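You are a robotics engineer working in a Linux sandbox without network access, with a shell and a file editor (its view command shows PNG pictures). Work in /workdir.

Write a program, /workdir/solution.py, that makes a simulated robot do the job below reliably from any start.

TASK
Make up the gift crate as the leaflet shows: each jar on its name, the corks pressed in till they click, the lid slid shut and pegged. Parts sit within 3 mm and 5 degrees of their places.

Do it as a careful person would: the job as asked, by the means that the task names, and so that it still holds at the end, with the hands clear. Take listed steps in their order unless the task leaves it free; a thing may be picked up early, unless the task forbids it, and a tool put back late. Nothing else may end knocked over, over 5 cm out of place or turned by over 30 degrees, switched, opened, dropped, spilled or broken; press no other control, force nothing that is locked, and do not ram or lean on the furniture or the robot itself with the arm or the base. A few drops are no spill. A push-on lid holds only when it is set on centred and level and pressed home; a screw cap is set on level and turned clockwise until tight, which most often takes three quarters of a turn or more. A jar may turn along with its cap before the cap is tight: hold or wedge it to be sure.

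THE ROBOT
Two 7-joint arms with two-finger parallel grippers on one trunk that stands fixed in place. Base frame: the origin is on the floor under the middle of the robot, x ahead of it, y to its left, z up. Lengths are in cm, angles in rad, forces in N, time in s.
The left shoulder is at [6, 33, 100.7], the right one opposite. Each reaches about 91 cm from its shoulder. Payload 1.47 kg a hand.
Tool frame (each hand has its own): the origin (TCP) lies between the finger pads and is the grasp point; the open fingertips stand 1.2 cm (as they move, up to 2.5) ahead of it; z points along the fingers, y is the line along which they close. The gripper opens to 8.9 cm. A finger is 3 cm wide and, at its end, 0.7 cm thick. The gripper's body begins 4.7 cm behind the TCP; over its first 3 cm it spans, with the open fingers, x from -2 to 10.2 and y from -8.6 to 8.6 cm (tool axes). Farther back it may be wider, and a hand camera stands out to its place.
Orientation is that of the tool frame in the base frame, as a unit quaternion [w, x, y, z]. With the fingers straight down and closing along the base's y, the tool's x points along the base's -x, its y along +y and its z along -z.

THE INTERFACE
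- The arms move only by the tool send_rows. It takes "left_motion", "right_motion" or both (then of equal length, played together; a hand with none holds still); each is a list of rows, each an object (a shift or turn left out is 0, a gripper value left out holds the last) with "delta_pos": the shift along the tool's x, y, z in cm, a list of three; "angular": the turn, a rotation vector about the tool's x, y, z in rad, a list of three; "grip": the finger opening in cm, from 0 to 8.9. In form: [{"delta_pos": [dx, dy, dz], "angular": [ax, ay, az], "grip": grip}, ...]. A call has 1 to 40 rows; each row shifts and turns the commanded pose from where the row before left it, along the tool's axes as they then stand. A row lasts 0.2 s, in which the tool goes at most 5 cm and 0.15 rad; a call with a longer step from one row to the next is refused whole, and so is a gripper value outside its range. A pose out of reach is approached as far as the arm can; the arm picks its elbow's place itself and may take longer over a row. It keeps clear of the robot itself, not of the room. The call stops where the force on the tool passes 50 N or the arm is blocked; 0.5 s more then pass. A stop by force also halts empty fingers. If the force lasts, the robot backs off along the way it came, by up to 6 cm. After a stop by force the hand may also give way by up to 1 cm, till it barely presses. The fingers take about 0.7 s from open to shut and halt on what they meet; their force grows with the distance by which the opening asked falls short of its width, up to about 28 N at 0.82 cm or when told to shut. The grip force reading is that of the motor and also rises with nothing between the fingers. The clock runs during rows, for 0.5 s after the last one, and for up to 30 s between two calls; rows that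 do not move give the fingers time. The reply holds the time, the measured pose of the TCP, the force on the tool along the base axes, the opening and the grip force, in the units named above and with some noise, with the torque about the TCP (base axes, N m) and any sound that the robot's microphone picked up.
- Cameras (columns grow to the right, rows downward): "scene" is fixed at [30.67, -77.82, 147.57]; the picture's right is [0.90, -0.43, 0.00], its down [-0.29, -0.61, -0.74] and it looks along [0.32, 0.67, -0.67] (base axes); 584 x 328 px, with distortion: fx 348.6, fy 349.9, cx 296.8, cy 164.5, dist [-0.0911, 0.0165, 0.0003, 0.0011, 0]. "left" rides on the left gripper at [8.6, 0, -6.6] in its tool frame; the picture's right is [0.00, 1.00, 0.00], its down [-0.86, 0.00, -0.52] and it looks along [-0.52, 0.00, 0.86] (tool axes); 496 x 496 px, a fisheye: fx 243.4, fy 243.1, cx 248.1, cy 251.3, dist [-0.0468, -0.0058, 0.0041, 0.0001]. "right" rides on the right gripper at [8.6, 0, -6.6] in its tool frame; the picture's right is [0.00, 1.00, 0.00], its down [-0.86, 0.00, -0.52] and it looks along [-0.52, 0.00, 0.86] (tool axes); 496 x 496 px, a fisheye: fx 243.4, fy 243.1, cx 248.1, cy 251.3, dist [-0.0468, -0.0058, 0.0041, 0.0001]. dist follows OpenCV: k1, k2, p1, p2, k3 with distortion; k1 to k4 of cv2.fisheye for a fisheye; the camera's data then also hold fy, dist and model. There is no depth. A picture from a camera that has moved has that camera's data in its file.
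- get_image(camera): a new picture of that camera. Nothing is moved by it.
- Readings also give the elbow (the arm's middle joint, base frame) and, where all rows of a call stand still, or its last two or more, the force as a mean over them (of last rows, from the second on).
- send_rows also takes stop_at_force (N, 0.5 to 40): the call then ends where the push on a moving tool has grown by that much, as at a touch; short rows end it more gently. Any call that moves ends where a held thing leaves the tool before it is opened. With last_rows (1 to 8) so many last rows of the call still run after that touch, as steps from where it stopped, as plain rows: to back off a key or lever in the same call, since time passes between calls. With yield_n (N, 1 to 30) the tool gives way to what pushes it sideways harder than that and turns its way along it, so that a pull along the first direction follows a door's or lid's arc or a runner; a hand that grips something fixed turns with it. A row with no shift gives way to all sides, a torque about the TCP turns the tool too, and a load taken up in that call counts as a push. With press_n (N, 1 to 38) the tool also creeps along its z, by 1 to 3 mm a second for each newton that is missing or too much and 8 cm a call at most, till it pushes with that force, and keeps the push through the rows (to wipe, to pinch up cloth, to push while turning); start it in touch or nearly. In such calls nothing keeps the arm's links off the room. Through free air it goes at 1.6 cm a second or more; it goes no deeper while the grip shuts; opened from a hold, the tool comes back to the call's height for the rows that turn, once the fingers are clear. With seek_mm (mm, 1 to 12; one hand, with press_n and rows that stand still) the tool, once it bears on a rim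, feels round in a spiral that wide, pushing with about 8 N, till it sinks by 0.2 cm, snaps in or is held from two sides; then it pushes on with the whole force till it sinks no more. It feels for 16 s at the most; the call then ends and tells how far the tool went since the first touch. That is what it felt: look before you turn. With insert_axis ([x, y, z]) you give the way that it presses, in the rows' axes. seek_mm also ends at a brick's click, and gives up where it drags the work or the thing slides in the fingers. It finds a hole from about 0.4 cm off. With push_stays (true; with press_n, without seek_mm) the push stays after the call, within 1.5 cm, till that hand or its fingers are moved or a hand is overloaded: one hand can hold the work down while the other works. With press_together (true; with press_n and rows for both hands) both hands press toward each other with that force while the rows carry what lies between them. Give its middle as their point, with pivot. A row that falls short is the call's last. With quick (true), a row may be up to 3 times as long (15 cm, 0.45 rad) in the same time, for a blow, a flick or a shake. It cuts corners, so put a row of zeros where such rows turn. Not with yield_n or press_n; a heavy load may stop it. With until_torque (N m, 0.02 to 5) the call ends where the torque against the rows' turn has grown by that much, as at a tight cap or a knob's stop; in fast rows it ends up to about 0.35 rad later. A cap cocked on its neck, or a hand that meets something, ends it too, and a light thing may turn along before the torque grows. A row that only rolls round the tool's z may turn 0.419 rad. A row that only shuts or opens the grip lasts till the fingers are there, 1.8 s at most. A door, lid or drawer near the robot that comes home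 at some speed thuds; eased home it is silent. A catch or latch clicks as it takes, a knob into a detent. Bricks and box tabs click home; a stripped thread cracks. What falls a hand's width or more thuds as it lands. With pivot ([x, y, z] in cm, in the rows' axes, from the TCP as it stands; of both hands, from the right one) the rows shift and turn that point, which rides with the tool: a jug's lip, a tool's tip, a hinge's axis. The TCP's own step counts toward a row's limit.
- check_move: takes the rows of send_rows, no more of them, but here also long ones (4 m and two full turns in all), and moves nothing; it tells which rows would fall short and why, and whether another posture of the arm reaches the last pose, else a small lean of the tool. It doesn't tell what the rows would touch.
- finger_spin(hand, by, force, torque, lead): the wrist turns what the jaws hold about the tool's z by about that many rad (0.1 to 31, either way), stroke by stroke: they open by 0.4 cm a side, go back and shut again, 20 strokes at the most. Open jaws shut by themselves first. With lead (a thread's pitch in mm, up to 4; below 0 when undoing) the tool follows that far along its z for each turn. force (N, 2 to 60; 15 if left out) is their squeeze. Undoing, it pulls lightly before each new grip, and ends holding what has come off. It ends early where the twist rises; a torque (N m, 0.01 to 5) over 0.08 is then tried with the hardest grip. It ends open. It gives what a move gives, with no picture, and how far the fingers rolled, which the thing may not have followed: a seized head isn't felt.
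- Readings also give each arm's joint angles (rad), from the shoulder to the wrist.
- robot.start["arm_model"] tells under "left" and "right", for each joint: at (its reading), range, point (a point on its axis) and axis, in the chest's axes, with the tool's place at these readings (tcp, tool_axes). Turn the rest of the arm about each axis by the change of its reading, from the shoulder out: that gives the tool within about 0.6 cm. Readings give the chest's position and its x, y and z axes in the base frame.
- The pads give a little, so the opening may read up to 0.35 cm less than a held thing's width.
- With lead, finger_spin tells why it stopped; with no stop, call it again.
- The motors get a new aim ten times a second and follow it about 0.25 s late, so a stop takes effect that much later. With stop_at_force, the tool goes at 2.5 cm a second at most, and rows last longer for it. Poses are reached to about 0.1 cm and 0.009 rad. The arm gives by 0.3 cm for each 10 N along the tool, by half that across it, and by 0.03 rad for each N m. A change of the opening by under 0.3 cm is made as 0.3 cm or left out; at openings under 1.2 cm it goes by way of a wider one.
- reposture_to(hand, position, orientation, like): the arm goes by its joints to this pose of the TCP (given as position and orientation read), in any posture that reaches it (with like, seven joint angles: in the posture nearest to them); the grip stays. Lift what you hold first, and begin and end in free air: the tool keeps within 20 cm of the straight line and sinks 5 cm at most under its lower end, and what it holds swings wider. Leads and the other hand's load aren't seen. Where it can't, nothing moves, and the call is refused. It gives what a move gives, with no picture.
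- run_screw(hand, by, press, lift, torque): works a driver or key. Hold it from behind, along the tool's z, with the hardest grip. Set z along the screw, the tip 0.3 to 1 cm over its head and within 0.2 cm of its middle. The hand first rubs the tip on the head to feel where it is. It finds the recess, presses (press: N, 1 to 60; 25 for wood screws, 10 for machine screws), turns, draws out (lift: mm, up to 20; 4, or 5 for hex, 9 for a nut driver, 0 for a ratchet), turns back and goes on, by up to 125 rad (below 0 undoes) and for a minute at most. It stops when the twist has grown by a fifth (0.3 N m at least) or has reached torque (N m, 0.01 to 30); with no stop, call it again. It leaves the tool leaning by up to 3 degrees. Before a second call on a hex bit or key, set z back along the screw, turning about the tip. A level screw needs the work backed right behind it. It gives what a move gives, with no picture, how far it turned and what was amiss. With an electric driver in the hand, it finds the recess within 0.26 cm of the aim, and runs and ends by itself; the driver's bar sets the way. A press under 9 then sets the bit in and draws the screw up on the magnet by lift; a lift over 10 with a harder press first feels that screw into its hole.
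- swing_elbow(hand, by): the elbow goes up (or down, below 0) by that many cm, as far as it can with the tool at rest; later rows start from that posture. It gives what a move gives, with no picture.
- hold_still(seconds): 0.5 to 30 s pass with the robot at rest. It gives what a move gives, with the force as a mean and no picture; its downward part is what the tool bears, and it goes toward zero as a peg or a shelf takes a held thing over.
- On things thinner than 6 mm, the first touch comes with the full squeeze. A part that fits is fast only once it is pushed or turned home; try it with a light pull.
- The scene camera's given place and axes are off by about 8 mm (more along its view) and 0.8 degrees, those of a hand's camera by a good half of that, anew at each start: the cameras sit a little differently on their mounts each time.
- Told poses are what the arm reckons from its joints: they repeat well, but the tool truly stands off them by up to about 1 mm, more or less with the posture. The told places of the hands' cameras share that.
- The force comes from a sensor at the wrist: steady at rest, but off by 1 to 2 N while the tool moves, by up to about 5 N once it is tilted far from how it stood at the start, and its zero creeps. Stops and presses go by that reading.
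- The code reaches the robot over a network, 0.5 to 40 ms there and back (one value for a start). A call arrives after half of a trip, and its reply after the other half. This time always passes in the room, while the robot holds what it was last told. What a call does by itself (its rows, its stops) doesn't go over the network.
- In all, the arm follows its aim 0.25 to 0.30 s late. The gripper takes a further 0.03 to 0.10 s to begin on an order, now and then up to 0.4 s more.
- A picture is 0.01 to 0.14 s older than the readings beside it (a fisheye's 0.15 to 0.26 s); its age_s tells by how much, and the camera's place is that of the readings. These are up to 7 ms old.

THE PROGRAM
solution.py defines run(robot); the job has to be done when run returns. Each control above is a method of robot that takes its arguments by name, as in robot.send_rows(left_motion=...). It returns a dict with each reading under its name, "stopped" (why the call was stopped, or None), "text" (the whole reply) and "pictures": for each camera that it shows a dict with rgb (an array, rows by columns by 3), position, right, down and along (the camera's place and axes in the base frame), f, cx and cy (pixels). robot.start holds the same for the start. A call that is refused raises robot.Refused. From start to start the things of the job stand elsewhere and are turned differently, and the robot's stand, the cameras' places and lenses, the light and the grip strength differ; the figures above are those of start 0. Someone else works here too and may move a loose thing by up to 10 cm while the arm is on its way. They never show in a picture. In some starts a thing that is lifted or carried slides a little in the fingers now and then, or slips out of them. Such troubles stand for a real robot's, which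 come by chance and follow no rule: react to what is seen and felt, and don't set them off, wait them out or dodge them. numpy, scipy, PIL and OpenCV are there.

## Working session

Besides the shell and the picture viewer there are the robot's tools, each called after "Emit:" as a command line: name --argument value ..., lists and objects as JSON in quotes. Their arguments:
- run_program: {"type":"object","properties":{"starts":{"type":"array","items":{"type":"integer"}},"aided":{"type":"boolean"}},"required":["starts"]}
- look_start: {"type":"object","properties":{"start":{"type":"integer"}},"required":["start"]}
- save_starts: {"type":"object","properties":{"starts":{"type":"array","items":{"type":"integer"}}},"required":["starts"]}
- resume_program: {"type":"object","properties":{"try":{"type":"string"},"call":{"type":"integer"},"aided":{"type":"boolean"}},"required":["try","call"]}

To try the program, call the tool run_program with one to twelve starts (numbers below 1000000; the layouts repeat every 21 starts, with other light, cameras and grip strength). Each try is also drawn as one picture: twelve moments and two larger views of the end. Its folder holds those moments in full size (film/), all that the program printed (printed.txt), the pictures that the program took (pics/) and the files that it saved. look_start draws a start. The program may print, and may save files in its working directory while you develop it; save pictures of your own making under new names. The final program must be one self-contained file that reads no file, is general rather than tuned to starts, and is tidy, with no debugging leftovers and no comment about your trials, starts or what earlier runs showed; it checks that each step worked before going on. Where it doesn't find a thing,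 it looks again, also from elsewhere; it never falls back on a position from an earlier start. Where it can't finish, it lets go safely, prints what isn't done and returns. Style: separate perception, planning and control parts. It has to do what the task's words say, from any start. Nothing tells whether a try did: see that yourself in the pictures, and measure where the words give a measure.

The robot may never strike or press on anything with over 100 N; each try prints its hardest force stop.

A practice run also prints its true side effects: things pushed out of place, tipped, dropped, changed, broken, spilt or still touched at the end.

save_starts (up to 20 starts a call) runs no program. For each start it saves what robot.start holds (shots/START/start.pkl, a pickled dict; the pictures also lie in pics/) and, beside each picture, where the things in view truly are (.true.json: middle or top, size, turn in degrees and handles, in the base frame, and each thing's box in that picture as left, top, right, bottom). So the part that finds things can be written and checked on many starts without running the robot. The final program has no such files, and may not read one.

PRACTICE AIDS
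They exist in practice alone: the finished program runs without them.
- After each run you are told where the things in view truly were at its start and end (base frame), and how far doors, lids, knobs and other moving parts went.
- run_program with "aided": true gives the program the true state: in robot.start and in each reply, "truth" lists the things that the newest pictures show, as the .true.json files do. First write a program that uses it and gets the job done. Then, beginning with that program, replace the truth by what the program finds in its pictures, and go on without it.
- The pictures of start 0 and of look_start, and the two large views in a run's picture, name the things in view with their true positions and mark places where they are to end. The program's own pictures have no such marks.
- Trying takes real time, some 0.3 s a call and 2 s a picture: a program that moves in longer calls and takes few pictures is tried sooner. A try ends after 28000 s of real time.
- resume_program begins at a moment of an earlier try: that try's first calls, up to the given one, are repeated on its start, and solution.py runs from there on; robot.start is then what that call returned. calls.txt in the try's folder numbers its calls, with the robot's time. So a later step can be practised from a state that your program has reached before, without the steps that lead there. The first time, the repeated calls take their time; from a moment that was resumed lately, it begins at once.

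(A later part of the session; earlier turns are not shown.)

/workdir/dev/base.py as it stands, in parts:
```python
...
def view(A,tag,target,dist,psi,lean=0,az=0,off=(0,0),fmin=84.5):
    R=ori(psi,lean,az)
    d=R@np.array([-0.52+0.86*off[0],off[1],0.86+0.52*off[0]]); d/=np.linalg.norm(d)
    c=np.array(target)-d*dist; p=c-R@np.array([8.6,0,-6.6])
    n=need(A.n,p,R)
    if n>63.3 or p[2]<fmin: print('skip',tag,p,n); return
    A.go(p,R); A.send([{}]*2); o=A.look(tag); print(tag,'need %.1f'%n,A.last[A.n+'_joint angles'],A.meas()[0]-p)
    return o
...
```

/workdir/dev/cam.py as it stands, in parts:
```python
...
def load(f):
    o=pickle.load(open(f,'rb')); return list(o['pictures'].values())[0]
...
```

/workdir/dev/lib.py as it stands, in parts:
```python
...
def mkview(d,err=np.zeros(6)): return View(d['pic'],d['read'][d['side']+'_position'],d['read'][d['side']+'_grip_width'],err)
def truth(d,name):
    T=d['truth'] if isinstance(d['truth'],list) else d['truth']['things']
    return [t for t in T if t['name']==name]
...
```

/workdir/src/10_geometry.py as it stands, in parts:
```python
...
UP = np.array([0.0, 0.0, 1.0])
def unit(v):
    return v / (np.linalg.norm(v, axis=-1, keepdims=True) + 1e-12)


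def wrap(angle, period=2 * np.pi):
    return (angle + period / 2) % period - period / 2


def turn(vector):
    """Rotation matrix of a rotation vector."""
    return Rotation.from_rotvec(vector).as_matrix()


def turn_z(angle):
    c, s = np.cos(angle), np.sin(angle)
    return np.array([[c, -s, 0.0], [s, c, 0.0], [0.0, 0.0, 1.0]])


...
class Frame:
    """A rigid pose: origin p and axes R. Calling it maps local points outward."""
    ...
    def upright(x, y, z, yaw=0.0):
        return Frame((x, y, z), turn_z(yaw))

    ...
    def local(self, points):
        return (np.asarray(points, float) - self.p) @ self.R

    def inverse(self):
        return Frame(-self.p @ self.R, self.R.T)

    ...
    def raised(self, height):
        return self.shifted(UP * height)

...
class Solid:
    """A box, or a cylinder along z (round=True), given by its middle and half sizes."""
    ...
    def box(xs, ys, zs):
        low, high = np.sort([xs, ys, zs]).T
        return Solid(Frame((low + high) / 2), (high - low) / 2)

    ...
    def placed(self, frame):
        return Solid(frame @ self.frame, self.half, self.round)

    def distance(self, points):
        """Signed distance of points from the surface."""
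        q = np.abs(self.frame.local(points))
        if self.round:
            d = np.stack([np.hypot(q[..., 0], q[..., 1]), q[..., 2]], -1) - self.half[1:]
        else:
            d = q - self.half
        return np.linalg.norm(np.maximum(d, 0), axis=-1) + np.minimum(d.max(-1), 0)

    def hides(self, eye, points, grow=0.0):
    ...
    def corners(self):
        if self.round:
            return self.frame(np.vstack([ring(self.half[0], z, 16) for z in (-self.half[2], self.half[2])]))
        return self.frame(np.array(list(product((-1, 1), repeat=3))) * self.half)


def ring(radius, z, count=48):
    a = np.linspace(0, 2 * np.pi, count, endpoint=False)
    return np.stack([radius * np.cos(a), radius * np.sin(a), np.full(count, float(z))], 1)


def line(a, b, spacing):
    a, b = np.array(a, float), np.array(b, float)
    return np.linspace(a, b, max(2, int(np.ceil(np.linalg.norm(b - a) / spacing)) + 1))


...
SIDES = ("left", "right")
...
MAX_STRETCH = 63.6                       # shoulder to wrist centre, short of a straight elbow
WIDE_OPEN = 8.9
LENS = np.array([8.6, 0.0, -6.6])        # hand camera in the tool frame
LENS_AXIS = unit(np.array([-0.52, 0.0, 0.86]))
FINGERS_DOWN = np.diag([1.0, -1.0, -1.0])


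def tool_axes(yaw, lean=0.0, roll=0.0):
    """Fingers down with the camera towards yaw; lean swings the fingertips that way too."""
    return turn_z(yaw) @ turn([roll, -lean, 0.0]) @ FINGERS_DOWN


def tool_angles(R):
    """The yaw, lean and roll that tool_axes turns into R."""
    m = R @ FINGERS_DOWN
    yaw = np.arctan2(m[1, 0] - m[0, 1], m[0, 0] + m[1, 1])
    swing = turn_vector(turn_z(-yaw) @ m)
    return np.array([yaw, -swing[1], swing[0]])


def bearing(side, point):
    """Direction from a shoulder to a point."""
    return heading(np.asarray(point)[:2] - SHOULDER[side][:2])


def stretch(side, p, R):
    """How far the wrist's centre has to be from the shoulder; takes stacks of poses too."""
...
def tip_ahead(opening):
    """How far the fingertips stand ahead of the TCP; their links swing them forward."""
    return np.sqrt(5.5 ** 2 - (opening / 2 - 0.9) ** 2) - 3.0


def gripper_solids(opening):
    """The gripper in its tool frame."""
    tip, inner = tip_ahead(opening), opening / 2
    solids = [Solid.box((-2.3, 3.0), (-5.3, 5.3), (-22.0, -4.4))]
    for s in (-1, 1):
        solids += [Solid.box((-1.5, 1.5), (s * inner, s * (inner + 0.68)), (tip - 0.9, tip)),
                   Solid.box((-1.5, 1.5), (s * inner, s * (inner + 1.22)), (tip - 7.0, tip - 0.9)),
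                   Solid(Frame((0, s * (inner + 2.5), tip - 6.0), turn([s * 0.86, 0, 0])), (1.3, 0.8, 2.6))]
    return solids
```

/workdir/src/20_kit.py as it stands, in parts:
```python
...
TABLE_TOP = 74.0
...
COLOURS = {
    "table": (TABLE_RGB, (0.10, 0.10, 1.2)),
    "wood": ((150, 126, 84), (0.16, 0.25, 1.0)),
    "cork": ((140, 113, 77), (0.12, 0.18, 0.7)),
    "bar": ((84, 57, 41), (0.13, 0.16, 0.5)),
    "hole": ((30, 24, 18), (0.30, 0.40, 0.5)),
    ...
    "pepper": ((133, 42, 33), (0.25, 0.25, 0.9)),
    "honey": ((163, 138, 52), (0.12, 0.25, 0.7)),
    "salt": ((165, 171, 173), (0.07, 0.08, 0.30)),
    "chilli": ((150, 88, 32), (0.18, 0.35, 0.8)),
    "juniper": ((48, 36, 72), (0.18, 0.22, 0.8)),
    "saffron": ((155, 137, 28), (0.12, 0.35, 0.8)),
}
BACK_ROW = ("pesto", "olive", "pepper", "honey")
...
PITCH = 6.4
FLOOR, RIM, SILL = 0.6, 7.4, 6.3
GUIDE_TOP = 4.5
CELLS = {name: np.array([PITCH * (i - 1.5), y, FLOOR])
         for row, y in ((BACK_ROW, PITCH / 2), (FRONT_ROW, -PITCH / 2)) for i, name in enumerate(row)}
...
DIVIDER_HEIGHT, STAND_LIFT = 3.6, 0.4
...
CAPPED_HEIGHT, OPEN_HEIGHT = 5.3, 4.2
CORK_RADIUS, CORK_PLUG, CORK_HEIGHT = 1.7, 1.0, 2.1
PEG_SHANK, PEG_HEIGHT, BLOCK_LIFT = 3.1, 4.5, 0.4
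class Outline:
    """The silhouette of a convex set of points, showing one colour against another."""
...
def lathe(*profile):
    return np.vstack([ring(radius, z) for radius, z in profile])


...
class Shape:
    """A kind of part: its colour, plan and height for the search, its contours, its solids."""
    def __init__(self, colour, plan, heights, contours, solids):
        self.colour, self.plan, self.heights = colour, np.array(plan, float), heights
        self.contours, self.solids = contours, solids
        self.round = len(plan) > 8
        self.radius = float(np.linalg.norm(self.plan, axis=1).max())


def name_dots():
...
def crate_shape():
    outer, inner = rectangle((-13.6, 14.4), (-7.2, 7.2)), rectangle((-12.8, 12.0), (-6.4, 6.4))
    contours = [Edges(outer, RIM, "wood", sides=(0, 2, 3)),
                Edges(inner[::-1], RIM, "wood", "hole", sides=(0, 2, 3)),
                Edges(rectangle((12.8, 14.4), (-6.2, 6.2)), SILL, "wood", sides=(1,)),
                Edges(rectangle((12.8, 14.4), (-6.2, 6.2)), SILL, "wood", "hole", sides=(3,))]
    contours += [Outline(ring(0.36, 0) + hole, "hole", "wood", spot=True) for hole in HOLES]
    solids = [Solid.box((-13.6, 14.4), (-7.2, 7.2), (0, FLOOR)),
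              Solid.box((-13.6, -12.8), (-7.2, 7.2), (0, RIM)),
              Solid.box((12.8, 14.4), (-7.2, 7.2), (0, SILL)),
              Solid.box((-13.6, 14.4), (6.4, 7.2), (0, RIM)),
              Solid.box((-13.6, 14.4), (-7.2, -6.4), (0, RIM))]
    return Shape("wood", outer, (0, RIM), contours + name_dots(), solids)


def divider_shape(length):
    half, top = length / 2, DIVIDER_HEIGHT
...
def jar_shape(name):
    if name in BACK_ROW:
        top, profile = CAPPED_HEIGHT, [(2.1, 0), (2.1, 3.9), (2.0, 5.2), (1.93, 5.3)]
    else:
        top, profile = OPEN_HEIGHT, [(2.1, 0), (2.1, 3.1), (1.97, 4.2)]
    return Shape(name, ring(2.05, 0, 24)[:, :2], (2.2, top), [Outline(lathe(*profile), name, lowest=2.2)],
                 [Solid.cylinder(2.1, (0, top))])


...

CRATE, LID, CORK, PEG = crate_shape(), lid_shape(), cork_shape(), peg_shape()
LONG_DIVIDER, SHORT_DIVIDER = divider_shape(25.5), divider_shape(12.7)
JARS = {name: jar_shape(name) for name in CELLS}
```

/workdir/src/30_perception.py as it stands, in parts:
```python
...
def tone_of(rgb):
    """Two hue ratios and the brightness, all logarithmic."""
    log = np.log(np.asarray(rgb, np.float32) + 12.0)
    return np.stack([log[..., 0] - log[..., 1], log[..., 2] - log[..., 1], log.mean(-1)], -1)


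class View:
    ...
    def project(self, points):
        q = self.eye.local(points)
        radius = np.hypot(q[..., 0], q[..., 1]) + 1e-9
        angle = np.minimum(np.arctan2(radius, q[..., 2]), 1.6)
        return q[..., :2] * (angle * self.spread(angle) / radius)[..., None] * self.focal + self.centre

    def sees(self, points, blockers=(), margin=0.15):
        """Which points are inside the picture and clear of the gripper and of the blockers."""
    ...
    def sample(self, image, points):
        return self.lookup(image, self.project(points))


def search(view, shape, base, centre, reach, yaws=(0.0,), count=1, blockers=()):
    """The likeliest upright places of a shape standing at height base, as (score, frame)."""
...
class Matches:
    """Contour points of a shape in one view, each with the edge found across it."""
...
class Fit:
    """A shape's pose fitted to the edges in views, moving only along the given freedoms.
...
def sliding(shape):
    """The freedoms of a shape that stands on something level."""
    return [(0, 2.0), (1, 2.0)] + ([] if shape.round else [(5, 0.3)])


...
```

View /workdir/v/a.png

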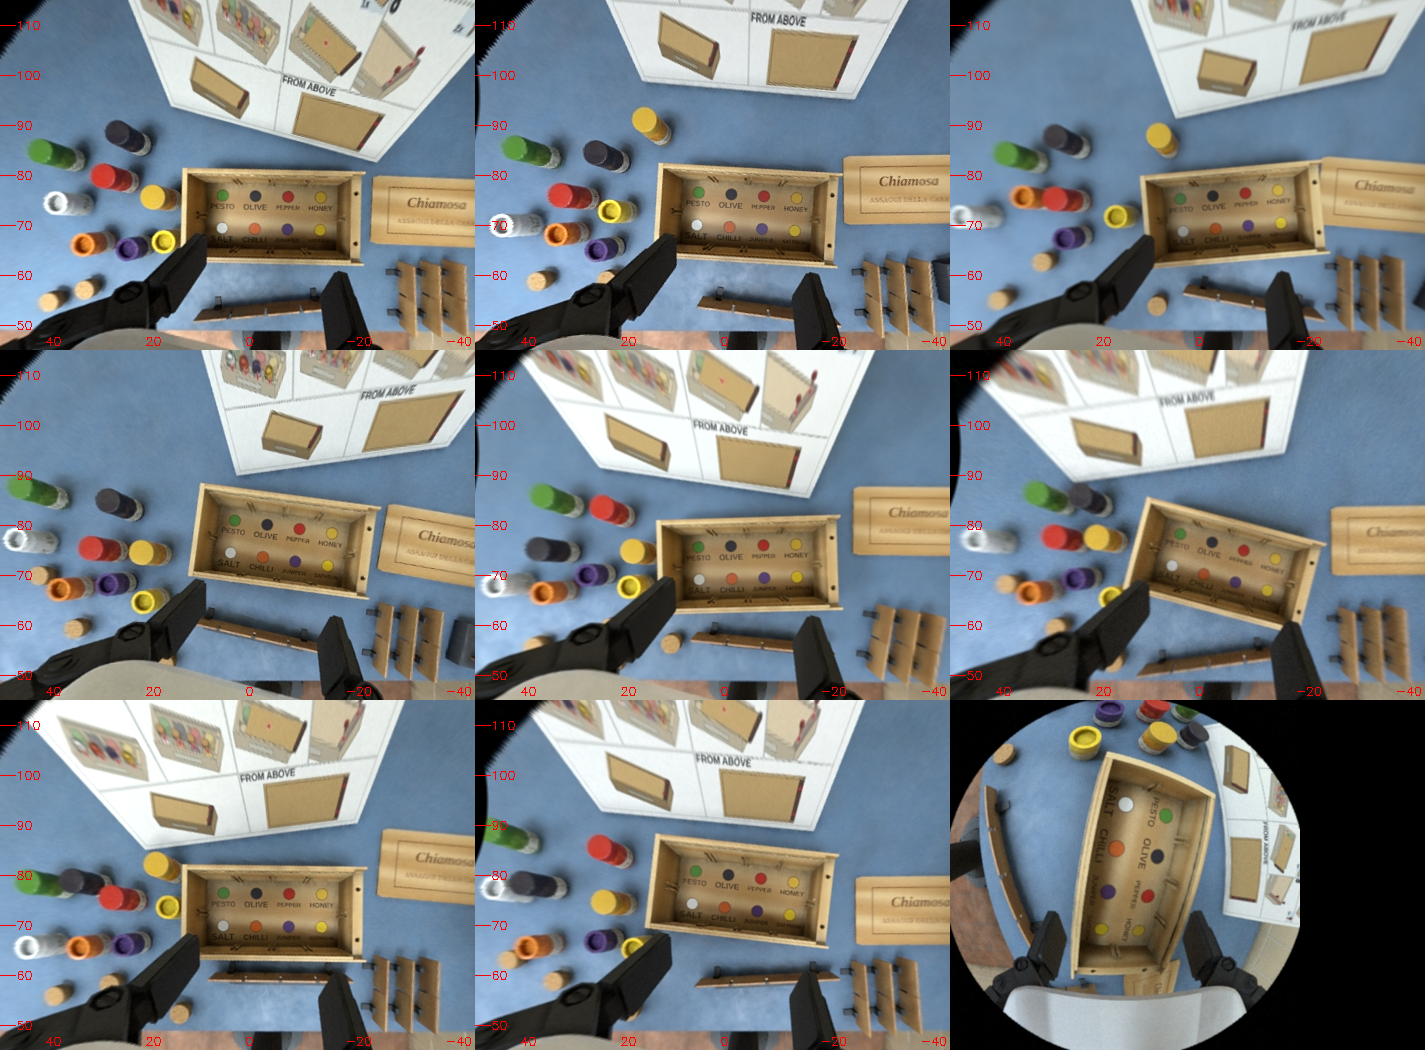

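```bash
cd /workdir && cat > dev/t.py <<'E'
exec(open('/workdir/dev/lib.py').read())
cals=pickle.load(open('dev/cals.pkl','rb'))
for f in sorted(glob.glob('runs/00[67]*/data.pkl')):
    D=pickle.load(open(f,'rb'))
    v=[mkview(d,cals[f,'left'][0]) for d in D if d['side']=='left' and d['tag']=='c0'][0]
    xs=np.arange(75,115,0.2); ys=np.arange(-50,50,0.2)
    g=np.stack(np.broadcast_arrays(xs[:,None],ys,74.0),-1)
    t=v.sample(v.tone,g)-tone_of((165,171,173))
    m=(np.abs(t[...,0])<0.12)&(np.abs(t[...,1])<0.12)&(t[...,2]>-0.2)
    lab,n=ndimage.label(ndimage.binary_closing(m,iterations=2)); k=np.argmax(np.bincount(lab.ravel())[1:])+1
    P=g[lab==k][:,:2]; h=P[ConvexHull(P).vertices]
    poly=cv2.approxPolyDP(h.astype(np.float32)[:,None],0.7,True)[:,0]
    e=np.roll(poly,-1,0)-poly; i=max((i for i in range(len(e)) if e[i,1]<0),key=lambda i:-e[i,1])
    a,b=poly[i],poly[(i+1)%len(poly)]; along=unit(b-a); back=np.array([-along[1],along[0]])
    out=[]
    for c,d in((a,poly[i-1]-a),(b,poly[(i+2)%len(poly)]-b)):
        w=(c-v.eye.p[:2])/(v.eye.p[2]-74); k=(d@along)/(w@along); out.append(np.degrees(np.arctan((d@back)/k-w@back)))
    print(f[9:-9],a,b,'%.1f'%np.linalg.norm(a-b),np.array(out))
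# cork dims
def cork(r,plug,h,rp):
    return Shape('cork',ring(r,0,24)[:,:2],(plug,h),[Outline(lathe((r,plug),(r,h)),'cork')],[])
for f in sorted(glob.glob('runs/00[67]*/data.pkl'))[:6]:
    D=pickle.load(open(f,'rb')); vs=[mkview(d,cals[f,'left'][0]) for d in D if d['side']=='left' and d['tag'] in('ov1','ov2','c0','c2','c1')]
    v=vs[1]; frs=[Fit([v],CORK,fr,sliding(CORK)).frame for sc,fr in search(v,CORK,74,(58,25),22,count=4)]
    x=np.r_[1.8,1.0,2.1,np.concatenate([f_.p[:2] for f_ in frs])]
    for it in range(4):
        sh=cork(*x[:3],0); ms=[(j,Matches(v,sh,Frame.upright(*x[3+2*j:5+2*j],74),3)) for j in range(4) for v in vs]; x0=x.copy()
        def res(x):
            o=[]
            for j,m in ms:
                p=m.points.copy(); p[:,:2]*=x[0]/x0[0]; p[:,2]=x[1]+(p[:,2]-x0[1])/(x0[2]-x0[1])*(x[2]-x[1])
                o.append(((m.view.project(p+[*x[3+2*j:5+2*j],74])-m.targets)*m.normals).sum(1)*m.weights)
            return np.concatenate(o)
        x=least_squares(res,x,loss='cauchy',f_scale=0.5).x
    print(x[:3])
E
python3 dev/t.py
```

```text
start1 [93.8 15.6] [ 82.8 -24.8] 41.9 [29.199 27.035]
start10 [99.  16.6] [ 95.4 -25.8] 42.6 [28.658 29.716]
start12 [91.6  4. ] [100.4 -36.4] 41.3 [-29.974  27.237]
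start16 [90.2  2.6] [ 95.8 -39.2] 42.2 [24.865 27.863]
start18 [91.4 24.8] [ 85.6 -16.6] 41.8 [28.665 27.821]
start3 [89.  25.4] [ 94.4 -16.4] 42.1 [28.16  26.173]
start4 [85.2 20.2] [ 90.6 -21.4] 41.9 [-4.511 29.583]
start5 [92.8 24.6] [ 89.  -17.6] 42.4 [28.664 27.975]
start6 [86.8  4.2] [ 82.4 -37.4] 41.8 [27.381 26.696]
start7 [91.4 21.6] [ 84.8 -20.8] 42.9 [30.331 28.816]
start8 [99.  17.8] [ 87.8 -21.6] 41.0 [26.267 22.189]
[1.762 1.876 1.891]
[1.775 1.855 1.884]
[1.772 1.753 1.825]
[1.749 0.784 1.846]
[1.758 0.819 1.835]
[1.786 1.945 1.967]
```

```bash
cd /workdir && cat > dev/t.py <<'E'
exec(open('/workdir/dev/lib.py').read())
cals=pickle.load(open('dev/cals.pkl','rb'))
S={n:[] for n in CELLS}
for f in sorted(glob.glob('runs/00[67]*/data.pkl')):
    D=pickle.load(open(f,'rb'))
    for d in D:
        if d['side']!='left' or d['tag'] not in('ov1','ov3','ov2','c0'): continue
        v=mkview(d,cals[f,'left'][0])
        for n in CELLS:
            for t in truth(d,n+' jar'):
                h=74+JARS[n].heights[1]; P=np.vstack([ring(r,h,24) for r in (1.55,1.7)])+[*t['centre'][:2],0]; Q=np.vstack([ring(r,h,24) for r in (0.5,0.9,1.2)])+[*t['centre'][:2],0]
                if v.sees(P).all(): S[n].append(np.r_[np.median(v.sample(v.tone,P),0),np.median(v.sample(v.tone,Q),0),np.percentile(v.sample(v.tone,Q)[:,2],85)-np.percentile(v.sample(v.tone,Q)[:,2],15)])
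np.set_printoptions(precision=2)
for n,s in S.items():
    s=np.array(s); m=np.median(s,0); mean=m[2]; g=mean-(m[0]+m[1])/3
    print(n,len(s),'model',tone_of(COLOURS[n][0]),'rgb',np.round(np.exp([g+m[0],g,g+m[1]])-12)); print('   lo',np.percentile(s,3,0),'\n   md',m,'\n   hi',np.percentile(s,97,0))
E
python3 dev/t.py
```

```text
pesto 27 model [-0.43 -0.72  4.47] rgb [ 74. 114.  52.]
   lo [-0.43 -0.74  4.35 -0.45 -0.78  4.34  0.02] 
   md [-0.39 -0.68  4.48 -0.4  -0.72  4.48  0.03] 
   hi [-0.36 -0.41  4.66 -0.38 -0.63  4.6   0.12]
olive 35 model [0.02 0.05 4.05] rgb [48. 47. 51.]
   lo [-0.08  0.01  3.88 -0.01  0.    3.88  0.04] 
   md [0.02 0.06 4.11 0.04 0.05 4.08 0.08] 
   hi [0.05 0.14 4.5  0.06 0.11 4.29 0.19]
pepper 40 model [ 0.99 -0.18  4.26] rgb [141.  48.  40.]
   lo [ 0.82 -0.2   4.07  0.85 -0.21  4.04  0.04] 
   md [ 0.93 -0.15  4.36  0.97 -0.18  4.37  0.06] 
   hi [ 1.02 -0.07  4.59  1.06 -0.08  4.51  0.43]
honey 34 model [ 0.15 -0.85  4.78] rgb [172. 145.  58.]
   lo [ 0.14 -0.87  4.67  0.15 -0.91  4.65  0.02] 
   md [ 0.16 -0.81  4.84  0.17 -0.85  4.82  0.03] 
   hi [ 0.18 -0.72  4.97  0.18 -0.8   4.94  0.06]
salt 22 model [-0.03  0.01  5.2 ] rgb [188. 195. 196.]
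   lo [-0.05 -0.    5.19 -0.06 -0.    4.97  0.25] 
   md [-0.04  0.01  5.32 -0.05  0.02  5.04  0.41] 
   hi [-0.02  0.02  5.38 -0.04  0.02  5.18  0.55]
chilli 42 model [ 0.48 -0.82  4.49] rgb [171. 104.  49.]
   lo [ 0.13 -0.83  4.39  0.07 -0.91  4.01  0.19] 
   md [ 0.45 -0.65  4.69  0.51 -0.83  4.37  0.53] 
   hi [ 0.51 -0.04  5.31  0.59  0.    5.17  1.1 ]
juniper 44 model [0.22 0.56 4.13] rgb [71. 58. 97.]
   lo [-0.03  0.09  4.18 -0.05  0.08  3.91  0.2 ] 
   md [0.16 0.44 4.45 0.19 0.49 4.1  0.46] 
   hi [0.21 0.48 5.25 0.22 0.56 5.31 1.13]
saffron 23 model [ 0.11 -1.32  4.6 ] rgb [180. 161.  50.]
   lo [ 0.05 -1.08  4.71  0.08 -1.17  4.45  0.2 ] 
   md [ 0.1  -1.03  4.84  0.11 -1.13  4.58  0.39] 
   hi [ 0.12 -0.78  5.06  0.13 -0.84  4.84  0.9 ]
```

```bash
cd /workdir && python3 - <<'E'
import re
p='src/10_geometry.py'; s=open(p).read()
s=s[:s.index('def gripper_solids')]+'''def gripper_solids(opening):
    """The gripper in its tool frame, as far as it gets into its camera's way."""
    tip, inner = tip_ahead(opening), opening / 2
    solids = [Solid.box((-2.3, 3.3), (-5.6, 5.6), (-22.0, -4.1))]
    for s in (-1, 1):
        solids += [Solid.box((-1.5, 1.5), (s * inner, s * (inner + TIP_THICK)), (tip - TIP_LONG, tip)),
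                   Solid.box((-1.5, 1.5), (s * inner, s * (inner + FINGER_THICK)), (tip - 7.0, tip - TIP_LONG)),
                   Solid(Frame((0, s * (inner + 2.5), tip - 6.0), turn([s * 0.86, 0, 0])), (1.4, 1.0, 2.8))]
    return solids


def gripper_points(opening):
    """Points on the edges of the gripper that could touch something, from the middle of its tips."""
    inner, body = opening / 2, -4.2 - tip_ahead(opening)
    profile = [(0.0, 0.0), (TIP_THICK, 0.0), (FINGER_THICK, -TIP_LONG), (FINGER_THICK, -FINGER_LONG),
               (FINGER_THICK + 3.2, -FINGER_LONG - 3.2)]
    parts = []
    for s in (-1, 1):
        corners = np.array([[(x, s * (inner + y), z) for y, z in profile] for x in (-1.5, 1.5)])
        parts += [line(corners[0, k], corners[1, k], 0.4) for k in range(4)]
        parts += [line(edge[k], edge[k + 1], 0.45)[1:] for edge in corners for k in (2, 3)]
    for xs, half, z in (((-2.6, 3.4), 5.6, body), ((6.6, 10.5), 2.4, body - 1.4), ((-5.8, -2.6), 2.1, body - 3.0)):
        loop = [(xs[0], -half, z), (xs[1], -half, z), (xs[1], half, z), (xs[0], half, z)]
        parts += [line(loop[k - 1], loop[k], 0.9)[1:] for k in range(4)]
    return np.vstack(parts)
'''
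s=s.replace('''WIDE_OPEN = 8.9
''','''WIDE_OPEN = 8.9
TIP_THICK, TIP_LONG = 0.72, 0.75         # the thin end of a finger
FINGER_THICK, FINGER_LONG = 1.36, 3.95   # the finger up to where its link slants outward
''')
s=s.replace('''def tool_axes(yaw, lean=0.0, roll=0.0):
    """Fingers down with the camera towards yaw; lean swings the fingertips that way too."""
    return turn_z(yaw) @ turn([roll, -lean, 0.0]) @ FINGERS_DOWN
''','''def tool_axes(yaw, lean=0.0, roll=0.0):
    """Fingers down with the camera towards yaw; lean swings the fingertips that way too."""
    return turn(np.multiply.outer(yaw, UP)) @ turn([roll, -lean, 0.0]) @ FINGERS_DOWN
''')
s=s.replace('''    def distance(self, points):
        """Signed distance of points from the surface."""
        q = np.abs(self.frame.local(points))
        if self.round:
            d = np.stack([np.hypot(q[..., 0], q[..., 1]), q[..., 2]], -1) - self.half[1:]
        else:
            d = q - self.half
        return np.linalg.norm(np.maximum(d, 0), axis=-1) + np.minimum(d.max(-1), 0)
''','''    def grown(self, by):
        return Solid(self.frame, self.half + by, self.round)
''')
s=s.replace("ring(self.half[0], z, 16)","ring(self.half[0], z, 32)")
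open(p,'w').write(s)

p='src/20_kit.py'; s=open(p).read()
s=s.replace('"honey": ((163, 138, 52), (0.12, 0.25, 0.7))','"honey": ((170, 143, 56), (0.12, 0.28, 0.7))')
s=s.replace('"salt": ((165, 171, 173), (0.07, 0.08, 0.30))','"salt": ((176, 182, 184), (0.07, 0.08, 0.33))')
s=s.replace('"chilli": ((150, 88, 32), (0.18, 0.35, 0.8))','"chilli": ((160, 96, 40), (0.18, 0.35, 0.8))')
s=s.replace('"juniper": ((48, 36, 72), (0.18, 0.22, 0.8))','"juniper": ((60, 48, 86), (0.16, 0.22, 0.8))')
s=s.replace('"saffron": ((155, 137, 28), (0.12, 0.35, 0.8))','"saffron": ((168, 150, 44), (0.12, 0.35, 0.8))')
s=s.replace("CORK_RADIUS, CORK_PLUG, CORK_HEIGHT = 1.7, 1.0, 2.1","CORK_RADIUS, CORK_PLUG, CORK_HEIGHT = 1.78, 0.9, 1.9")
s=s.replace('''              Solid.box((-13.6, 14.4), (-7.2, -6.4), (0, RIM))]
''','''              Solid.box((-13.6, 14.4), (-7.2, -6.4), (0, RIM))]
    for s in (-1, 1):
        solids += [Solid.box((x - 0.6, x + 0.6), (s * 5.6, s * 6.4), (0, GUIDE_TOP)) for x in (-PITCH, 0, PITCH)]
        solids += [Solid.box((s * 12.0, s * 12.8), (-0.6, 0.6), (0, GUIDE_TOP))]
''')
s=s.replace('''CRATE, LID, CORK, PEG =''','''def stand_solids(clips_at):
    """The two clips that hold a divider upright, in the divider's frame."""
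    return [Solid.box((x - 0.9, x + 0.9), (-2.3, 2.3), (-STAND_LIFT, 1.1)) for x in (-clips_at, clips_at)]


def leaflet_solids():
    """The leaflet leans back from its foot; x runs along the foot and y away from the robot."""
    return [Solid.box((-22.0, 22.0), (0.47 * z - 0.5, 18.0), (z, z + 1.5)) for z in np.arange(0.0, 27.0, 1.5)]


PEG_BLOCK = Solid.box((-4.2, 4.2), (-1.9, 1.9), (-BLOCK_LIFT, 2.0))
CRATE, LID, CORK, PEG =''')
open(p,'w').write(s)
E
cat > src/40_planning.py <<'E'
# ======================================================================================
# Planning
# ======================================================================================

LEANS = np.radians(np.arange(0, 46, 5))
YAWS = np.radians(np.arange(-120, 120.1, 7.5))
PAD_SHIFTS = (-0.8, -0.4, 0.0, 0.4, 0.8)
GRASP_SLACK, RELEASE_SLACK = 1.4, 0.4    # how much wider than the thing the fingers stand
HEADROOM = 0.12                          # kept between the gripper and what lies under it
CARRY_GAP = 1.2                          # kept around the gripper and its load on their way
PARKED = {side: Frame((58.0, y, 96.0), tool_axes(0.0, 0.1)) for side, y in zip(SIDES, (42.0, -42.0))}


class Relief:
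    """How high things stand over each spot of the table, each widened by a margin."""

    CELL, CORNER, SIZE = 0.05, np.array([40.0, -75.0]), np.array([1400, 2800])

    def __init__(self, solids, table, margin):
        self.heights = np.full(self.SIZE, table, np.float32)
        tops = [solid.corners()[:, 2].max() for solid in solids]
        for k in np.argsort(tops):
            cells = (solids[k].grown(margin).corners()[:, :2] - self.CORNER) / self.CELL
            outline = cv2.convexHull(np.round(cells[:, ::-1] * 16).astype(np.int32))
            cv2.fillConvexPoly(self.heights, outline, float(max(tops[k], table)), shift=4)

    def room(self, points):
        """How far each set of points could go down before it meets something; below 0 it is in it."""
        cells = np.clip(((points[..., :2] - self.CORNER) / self.CELL + 0.5).astype(int), 0, self.SIZE - 1)
        return (points[..., 2] - self.heights[cells[..., 0], cells[..., 1]]).min(-1)


def turned(points, axes):
    """One copy of the points for each of a stack of orientations."""
    return points @ np.swapaxes(axes, -1, -2)


def tool_at(tips, axes, opening):
    """The tool's pose that puts the middle of its fingertips at a point."""
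    return Frame(tips - axes[:, 2] * tip_ahead(opening), axes)


def within_reach(side, p, axes, rise=0.0):
    """Whether the arm gets to these poses, and also as far above them."""
    aimed = np.arctan2(axes[..., 1, 0], axes[..., 0, 0]) - bearing(side, np.reshape(p, (-1, 3))[0])
    furthest = np.maximum(stretch(side, p, axes), stretch(side, p + UP * rise, axes))
    return (furthest <= MAX_STRETCH) & (np.abs(wrap(aimed)) < np.radians(135))


def viewpoint(scene, side, point, height, yaw=None, back=0.0):
    """A pose with the camera over a point, or as near to that as the arm and the room allow."""
    ahead = bearing(side, point)
    yaw = ahead / 2 if yaw is None else yaw
    relief = Relief(scene.solids(), scene.table, CARRY_GAP)
    for retreat in np.arange(back, back + 30.0, 2.0):
        lens = point + UP * height - retreat * turn_z(ahead if retreat > back else yaw)[:, 0]
        for lean in np.radians(np.arange(10, 46, 5)) + min(0.4, np.arctan2(retreat, height)):
            axes = tool_axes(yaw, min(lean, 0.8))
            pose = Frame(lens - axes @ LENS, axes)
            pose = pose.raised(max(0.0, CARRY_GAP - relief.room(pose(hand_points(0.0, WIDE_OPEN)))))
            if within_reach(side, pose.p, axes) and pose.p[2] < lens[2] + 2.0:
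                return pose
    return PARKED[side]


def hand_points(*openings):
    """The gripper's edge points in its tool frame, for each of the openings."""
    return np.vstack([gripper_points(opening) + UP * tip_ahead(opening) for opening in openings])


def pose_between(a, b, share, side):
    """Poses blend by position, yaw, lean and roll, so that what is held upright stays upright."""
    c = pose_numbers(a, side) * (1 - share) + pose_numbers(b, side) * share
    return Frame(c[:3], tool_axes(*c[3:]))


def pose_numbers(pose, side):
    angles, ahead = tool_angles(pose.R), bearing(side, pose.p)
    angles[0] = ahead + wrap(angles[0] - ahead)
    return np.r_[pose.p, angles]


def route(scene, side, start, goal, points):
    """Poses that take the tool, with these points on it, up, across and down to the goal."""
    relief = Relief(scene.solids(), scene.table, CARRY_GAP)
    poses = [pose_between(start, goal, share, side) for share in np.linspace(0, 1, 40)]
    rooms = np.array([relief.room(pose(points)) for pose in poses])
    if rooms.min() > CARRY_GAP - 0.1:
        return [goal]
    height = max(pose.p[2] + CARRY_GAP - room for pose, room in zip(poses, rooms))
    return [pose.raised(height - pose.p[2]) for pose in (start, goal) if pose.p[2] < height] + [goal]


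class Option:
    """One way of doing something: a hand, what it costs, and the particulars by name."""

    def __init__(self, cost, side, **particulars):
        self.cost, self.side = cost, side
        self.__dict__.update(particulars)


class Berth:
    """Where an upright round thing is taken from or set down, and the room there for the fingers."""

    def __init__(self, scene, thing, foot, opening, margins, offsets=((0.0, 0.0),), max_drop=0.0):
        self.top = foot.p + UP * thing.shape.heights[1]
        self.yaws = YAWS + wrap(foot.yaw, np.pi / 2)
        self.offsets = np.c_[offsets, np.zeros(len(offsets))] @ foot.R.T
        self.width, self.max_drop = thing.shape.width, max_drop
        self.rise = scene.table + RIM + CARRY_GAP - foot.p[2]
        self.points = gripper_points(opening) + UP * (tip_ahead(opening) - tip_ahead(self.width))
        self.reliefs = [Relief(scene.solids(without=thing), scene.table, margin) for margin in margins]

    def best(self, side, lean, shift, depths):
        """For each depth of grip the lowest cost, with its yaw, offset and drop."""
        axes = tool_axes(self.yaws, lean)
        tips = self.top - shift * axes[:, :, 0]
        able = within_reach(side, tips - axes[:, :, 2] * tip_ahead(self.width), axes, self.rise)
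        if not able.any():
            return [None] * len(depths)
        yaws = self.yaws[able]
        points = (turned(self.points, axes[able]) + tips[able, None]) + self.offsets[:, None, None]
        room = np.array([relief.room(points) for relief in self.reliefs]) - HEADROOM
        aside = np.linalg.norm(self.offsets, axis=1)
        base = (np.arange(len(self.reliefs))[:, None, None] * 0.7 + (0.6 * (aside > 0.15) + 1.5 * aside)[:, None]
                + 0.25 * np.abs(yaws - bearing(side, self.top) / 2))
        found = []
        for depth in depths:
            drop = np.maximum(depth - room, 0.0)
            costs = np.where(drop <= self.max_drop, base + 3.0 * drop, np.inf)
            m, o, y = np.unravel_index(costs.argmin(), costs.shape)
            found.append(Option(costs[m, o, y], side, yaw=yaws[y], offset=self.offsets[o], drop=drop[m, o, y])
                         if np.isfinite(costs[m, o, y]) else None)
        return found


def source_berth(scene, thing, frame):
    slack = RELEASE_SLACK + 0.3 if thing.packed else GRASP_SLACK
    berth = Berth(scene, thing, frame, thing.shape.width + slack, (0.12,) if thing.packed else (0.6, 0.25))
    berth.opening = thing.shape.width + slack
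    return berth


def plan_transfer(source, target, depths, sides=SIDES):
    """The cheapest way to take a round thing at one berth and set it down upright at another."""
    best = None
    for side, lean, shift in product(sides, LEANS, PAD_SHIFTS):
        if best and best.cost < 0.8 * lean + 0.8 * shift ** 2 - 0.5:
            continue
        takes = source.best(side, lean, shift, depths)
        puts = target.best(side, lean, shift, depths) if any(takes) else ()
        for depth, take, put in zip(depths, takes, puts):
            middle = shift + depth * np.sin(lean) / 2
            if take and put and abs(middle) < 0.9:
                cost = take.cost + put.cost + 0.8 * lean + 1.2 * middle ** 2 + 1.5 * (depths[0] / depth - 1)
                if best is None or cost < best.cost:
                    best = Option(cost, side, lean=lean, shift=shift, depth=depth, opening=source.opening,
                                  take=take, put=put)
    return best


def round_grasp(shape, foot, plan, yaw):
    """The tool's pose for a planned grip on a round thing standing at foot."""
    axes = tool_axes(yaw, plan.lean)
    return tool_at(foot + UP * (shape.heights[1] - plan.depth) - plan.shift * axes[:, 0], axes, shape.width)
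E
cat > src/35_scene.py <<'E'


class Thing:
    """A part of the kit and where it was last seen; once packed, it rides with the crate."""

    def __init__(self, name, shape, frame):
        self.name, self.shape = name, shape
        self.carrier, self.local = None, frame

    @property
    def packed(self):
        return self.carrier is not None

    @property
    def frame(self):
        return self.carrier.frame @ self.local if self.packed else self.local

    def set(self, frame, carrier=None):
        self.carrier = carrier
        self.local = carrier.frame.inverse() @ frame if carrier else frame

    def solids(self):
        return [solid.placed(self.frame) for solid in self.shape.solids]


class Scene:
    """What is known of the table: its height, the kit's parts and what else stands on it."""

    def __init__(self):
        self.table = TABLE_TOP
        self.things, self.fixtures = [], []
        self.crate = self.held = None

    def add(self, name, shape, frame):
        self.things.append(Thing(name, shape, frame))
        return self.things[-1]

    def of(self, *shapes):
        return [thing for thing in self.things if thing.shape in shapes]

    def solids(self, without=None):
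        standing = [thing for thing in self.things if thing not in (without, self.held)]
        return self.fixtures + [solid for thing in standing for solid in thing.solids()]
E
python3 - <<'E'
p='/workdir/src/20_kit.py'; s=open(p).read()
s=s.replace('''        self.radius = float(np.linalg.norm(self.plan, axis=1).max())
''','''        self.radius = float(np.linalg.norm(self.plan, axis=1).max())
        self.width = float(np.ptp(self.plan, axis=0).min())
''')
s=s.replace("ring(2.05, 0, 24)","ring(2.03, 0, 24)")
open(p,'w').write(s)
E
cat > dev/t_plan.py <<'E'
exec(open('/workdir/dev/lib.py').read())
g=np.arange(-2,3)*0.25; OFFS=[(a,b) for a in g for b in g]
def deg(x): return int(round(np.degrees(x)))
for cx,cy,yaw in [(70,-5,-90),(73,-4,-103),(73,-6,-82),(76,-4,-95)]:
    sc=Scene(); sc.crate=sc.add('crate',CRATE,Frame.upright(cx,cy,74,np.radians(yaw)))
    sc.add('l',LONG_DIVIDER,sc.crate.frame@Frame([0,0,FLOOR]))
    for u in(-6.4,0,6.4): sc.add('s',SHORT_DIVIDER,sc.crate.frame@Frame.upright(u,0,FLOOR,np.pi/2))
    print(cx,cy,yaw)
    for n in CELLS:
        j=sc.add(n,JARS[n],Frame()); foot=sc.crate.frame@Frame(CELLS[n]); t0=time.time()
        tg=Berth(sc,j,foot,j.shape.width+RELEASE_SLACK,(0.25,0.12),OFFS,0.45); s=n[:4]
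        for lab,p,sides in(('L',(84,22) if n in BACK_ROW else (70,25),['left']),('l',(58,5),['left']),('r',(58,5),['right'])):
            o=plan_transfer(source_berth(sc,j,Frame([*p,74])),tg,(1.4,1.1,0.9,0.7),sides)
            s+=' | %s '%lab+('none'.ljust(38) if o is None else 'c%.1f ln%2d s%+.1f d%.1f y%+4d off%.2f dr%.2f'%(o.cost,deg(o.lean),o.shift,o.depth,deg(o.put.yaw-foot.yaw)-90,np.linalg.norm(o.put.offset),o.put.drop))
        print(s,'%.1fs'%(time.time()-t0)); j.set(foot,sc.crate)
E
python3 dev/t_plan.py
```

```text
70 -5 -90
pest | L c1.8 ln40 s+0.0 d1.4 y +45 off0.00 dr0.00 | l c1.8 ln40 s+0.0 d1.4 y +45 off0.00 dr0.00 | r c1.6 ln40 s+0.0 d1.4 y +45 off0.00 dr0.00 0.9s
oliv | L c0.8 ln20 s+0.0 d1.1 y -15 off0.00 dr0.00 | l c0.5 ln15 s-0.4 d1.4 y -15 off0.00 dr0.06 | r c0.3 ln10 s+0.0 d1.4 y +15 off0.00 dr0.04 0.6s
pepp | L c0.8 ln20 s+0.0 d1.1 y -22 off0.00 dr0.00 | l c0.8 ln20 s+0.0 d1.1 y -22 off0.00 dr0.00 | r c0.1 ln 5 s+0.0 d1.4 y  +8 off0.00 dr0.00 0.5s
hone | L c2.6 ln45 s-0.8 d0.9 y -38 off0.00 dr0.03 | l c2.6 ln45 s-0.8 d0.9 y -38 off0.00 dr0.03 | r c1.7 ln 0 s+0.8 d1.4 y -45 off0.00 dr0.00 0.7s
salt | L c3.6 ln 0 s-0.8 d0.9 y -45 off0.00 dr0.37 | l c3.6 ln 0 s-0.8 d0.9 y -45 off0.00 dr0.37 | r none                                   1.5s
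chil | L c2.2 ln 0 s+0.4 d0.9 y  +0 off0.00 dr0.37 | l c2.2 ln 0 s+0.4 d0.9 y  +0 off0.00 dr0.37 | r c2.0 ln 0 s+0.0 d0.9 y  +8 off0.00 dr0.37 1.4s
juni | L c2.9 ln10 s-0.4 d0.7 y -15 off0.00 dr0.37 | l c2.9 ln10 s-0.4 d0.7 y -15 off0.00 dr0.37 | r c2.0 ln 0 s+0.0 d0.9 y  +8 off0.00 dr0.37 1.2s
saff | L none                                   | l none                                   | r c3.6 ln 0 s-0.8 d0.9 y +45 off0.00 dr0.37 1.1s
73 -4 -103
pest | L c1.8 ln45 s+0.0 d1.4 y +45 off0.00 dr0.00 | l c1.8 ln45 s+0.0 d1.4 y +45 off0.00 dr0.00 | r c1.7 ln45 s+0.0 d1.4 y +45 off0.00 dr0.00 0.5s
oliv | L c0.7 ln20 s+0.0 d1.1 y  +0 off0.00 dr0.00 | l c0.7 ln20 s+0.0 d1.1 y  +0 off0.00 dr0.00 | r c0.8 ln20 s+0.0 d1.1 y +22 off0.00 dr0.00 0.6s
pepp | L c0.8 ln25 s-0.4 d1.1 y  -7 off0.00 dr0.00 | l c0.8 ln25 s-0.4 d1.1 y  -7 off0.00 dr0.00 | r c0.3 ln10 s+0.0 d1.4 y +22 off0.00 dr0.04 0.5s
hone | L c2.6 ln45 s-0.4 d0.9 y -38 off0.00 dr0.10 | l c2.6 ln45 s-0.4 d0.9 y -38 off0.00 dr0.10 | r c2.7 ln15 s+0.4 d1.1 y -53 off0.50 dr0.00 0.6s
salt | L c5.8 ln10 s-0.8 d0.7 y -38 off0.56 dr0.39 | l c5.8 ln10 s-0.8 d0.7 y -38 off0.56 dr0.39 | r none                                   1.0s
chil | L c2.8 ln 5 s+0.4 d0.7 y  +0 off0.00 dr0.34 | l c2.8 ln 5 s+0.4 d0.7 y  +0 off0.00 dr0.34 | r c2.9 ln10 s-0.4 d0.7 y +22 off0.00 dr0.37 1.1s
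juni | L c3.0 ln10 s+0.0 d0.7 y  +0 off0.00 dr0.44 | l c3.0 ln10 s+0.0 d0.7 y  +0 off0.00 dr0.44 | r c2.0 ln 0 s+0.0 d0.9 y +22 off0.00 dr0.37 1.1s
saff | L none                                   | l none                                   | r c3.5 ln 0 s-0.8 d0.9 y +45 off0.00 dr0.37 1.1s
73 -6 -82
pest | L c3.1 ln40 s-0.4 d0.9 y +38 off0.56 dr0.00 | l c3.1 ln40 s-0.4 d0.9 y +38 off0.56 dr0.00 | r c2.0 ln45 s+0.0 d1.4 y +45 off0.00 dr0.05 0.8s
oliv | L c0.8 ln20 s-0.4 d1.1 y -22 off0.00 dr0.00 | l c0.8 ln20 s-0.4 d1.1 y -22 off0.00 dr0.00 | r c0.5 ln15 s-0.4 d1.4 y  +7 off0.00 dr0.06 0.6s
pepp | L c1.0 ln30 s-0.4 d1.1 y -22 off0.00 dr0.04 | l c1.0 ln30 s-0.4 d1.1 y -22 off0.00 dr0.04 | r c0.5 ln15 s-0.4 d1.4 y  +0 off0.00 dr0.06 0.5s
hone | L c2.6 ln45 s-0.4 d0.9 y -38 off0.00 dr0.10 | l c2.5 ln45 s-0.4 d0.9 y -38 off0.00 dr0.10 | r c2.7 ln45 s-0.4 d0.9 y -38 off0.00 dr0.10 0.5s
salt | L c4.3 ln 0 s-0.4 d0.9 y -38 off0.50 dr0.37 | l c4.3 ln 0 s-0.4 d0.9 y -38 off0.50 dr0.37 | r none                                   1.4s
chil | L c2.9 ln10 s-0.4 d0.7 y -22 off0.00 dr0.37 | l c2.9 ln10 s-0.4 d0.7 y -22 off0.00 dr0.37 | r c2.2 ln 0 s+0.4 d0.9 y  +0 off0.00 dr0.37 1.2s
juni | L c3.6 ln20 s-0.8 d0.7 y -15 off0.00 dr0.42 | l c3.6 ln20 s-0.8 d0.7 y -15 off0.00 dr0.42 | r c2.0 ln 0 s+0.0 d0.9 y  +0 off0.00 dr0.37 1.0s
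saff | L none                                   | l none                                   | r c3.6 ln 0 s-0.8 d0.9 y +45 off0.00 dr0.37 0.9s
76 -4 -95
pest | L c3.2 ln45 s-0.4 d0.9 y +38 off0.50 dr0.07 | l c3.2 ln45 s-0.4 d0.9 y +38 off0.50 dr0.07 | r c1.9 ln45 s+0.0 d1.4 y +45 off0.00 dr0.05 0.4s
oliv | L c1.0 ln30 s-0.4 d1.1 y  -8 off0.00 dr0.03 | l c0.9 ln30 s-0.4 d1.1 y  -8 off0.00 dr0.03 | r c0.8 ln25 s-0.4 d1.1 y +15 off0.00 dr0.00 0.4s
pepp | L c1.2 ln35 s-0.8 d1.1 y  -8 off0.00 dr0.00 | l c1.2 ln35 s-0.8 d1.1 y  -8 off0.00 dr0.00 | r c0.7 ln20 s-0.8 d1.4 y +15 off0.00 dr0.02 0.4s
hone | L c2.6 ln45 s-0.4 d0.9 y -38 off0.00 dr0.10 | l c2.6 ln45 s-0.4 d0.9 y -38 off0.00 dr0.10 | r c2.7 ln45 s-0.4 d0.9 y -38 off0.00 dr0.10 0.4s
salt | L c5.8 ln10 s-0.8 d0.7 y -38 off0.56 dr0.39 | l c5.8 ln10 s-0.8 d0.7 y -38 off0.56 dr0.39 | r none                                   0.8s
chil | L c3.4 ln15 s-0.8 d0.7 y  -8 off0.00 dr0.36 | l c3.4 ln15 s-0.8 d0.7 y  -8 off0.00 dr0.36 | r c3.4 ln15 s-0.8 d0.7 y +15 off0.00 dr0.36 0.9s
juni | L c3.6 ln20 s-0.8 d0.7 y  -8 off0.00 dr0.42 | l c3.6 ln20 s-0.8 d0.7 y  -8 off0.00 dr0.42 | r c2.5 ln 5 s+0.0 d0.7 y  +8 off0.00 dr0.31 0.8s
saff | L none                                   | l none                                   | r c3.6 ln 0 s-0.8 d0.9 y +45 off0.00 dr0.37 0.8s
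```

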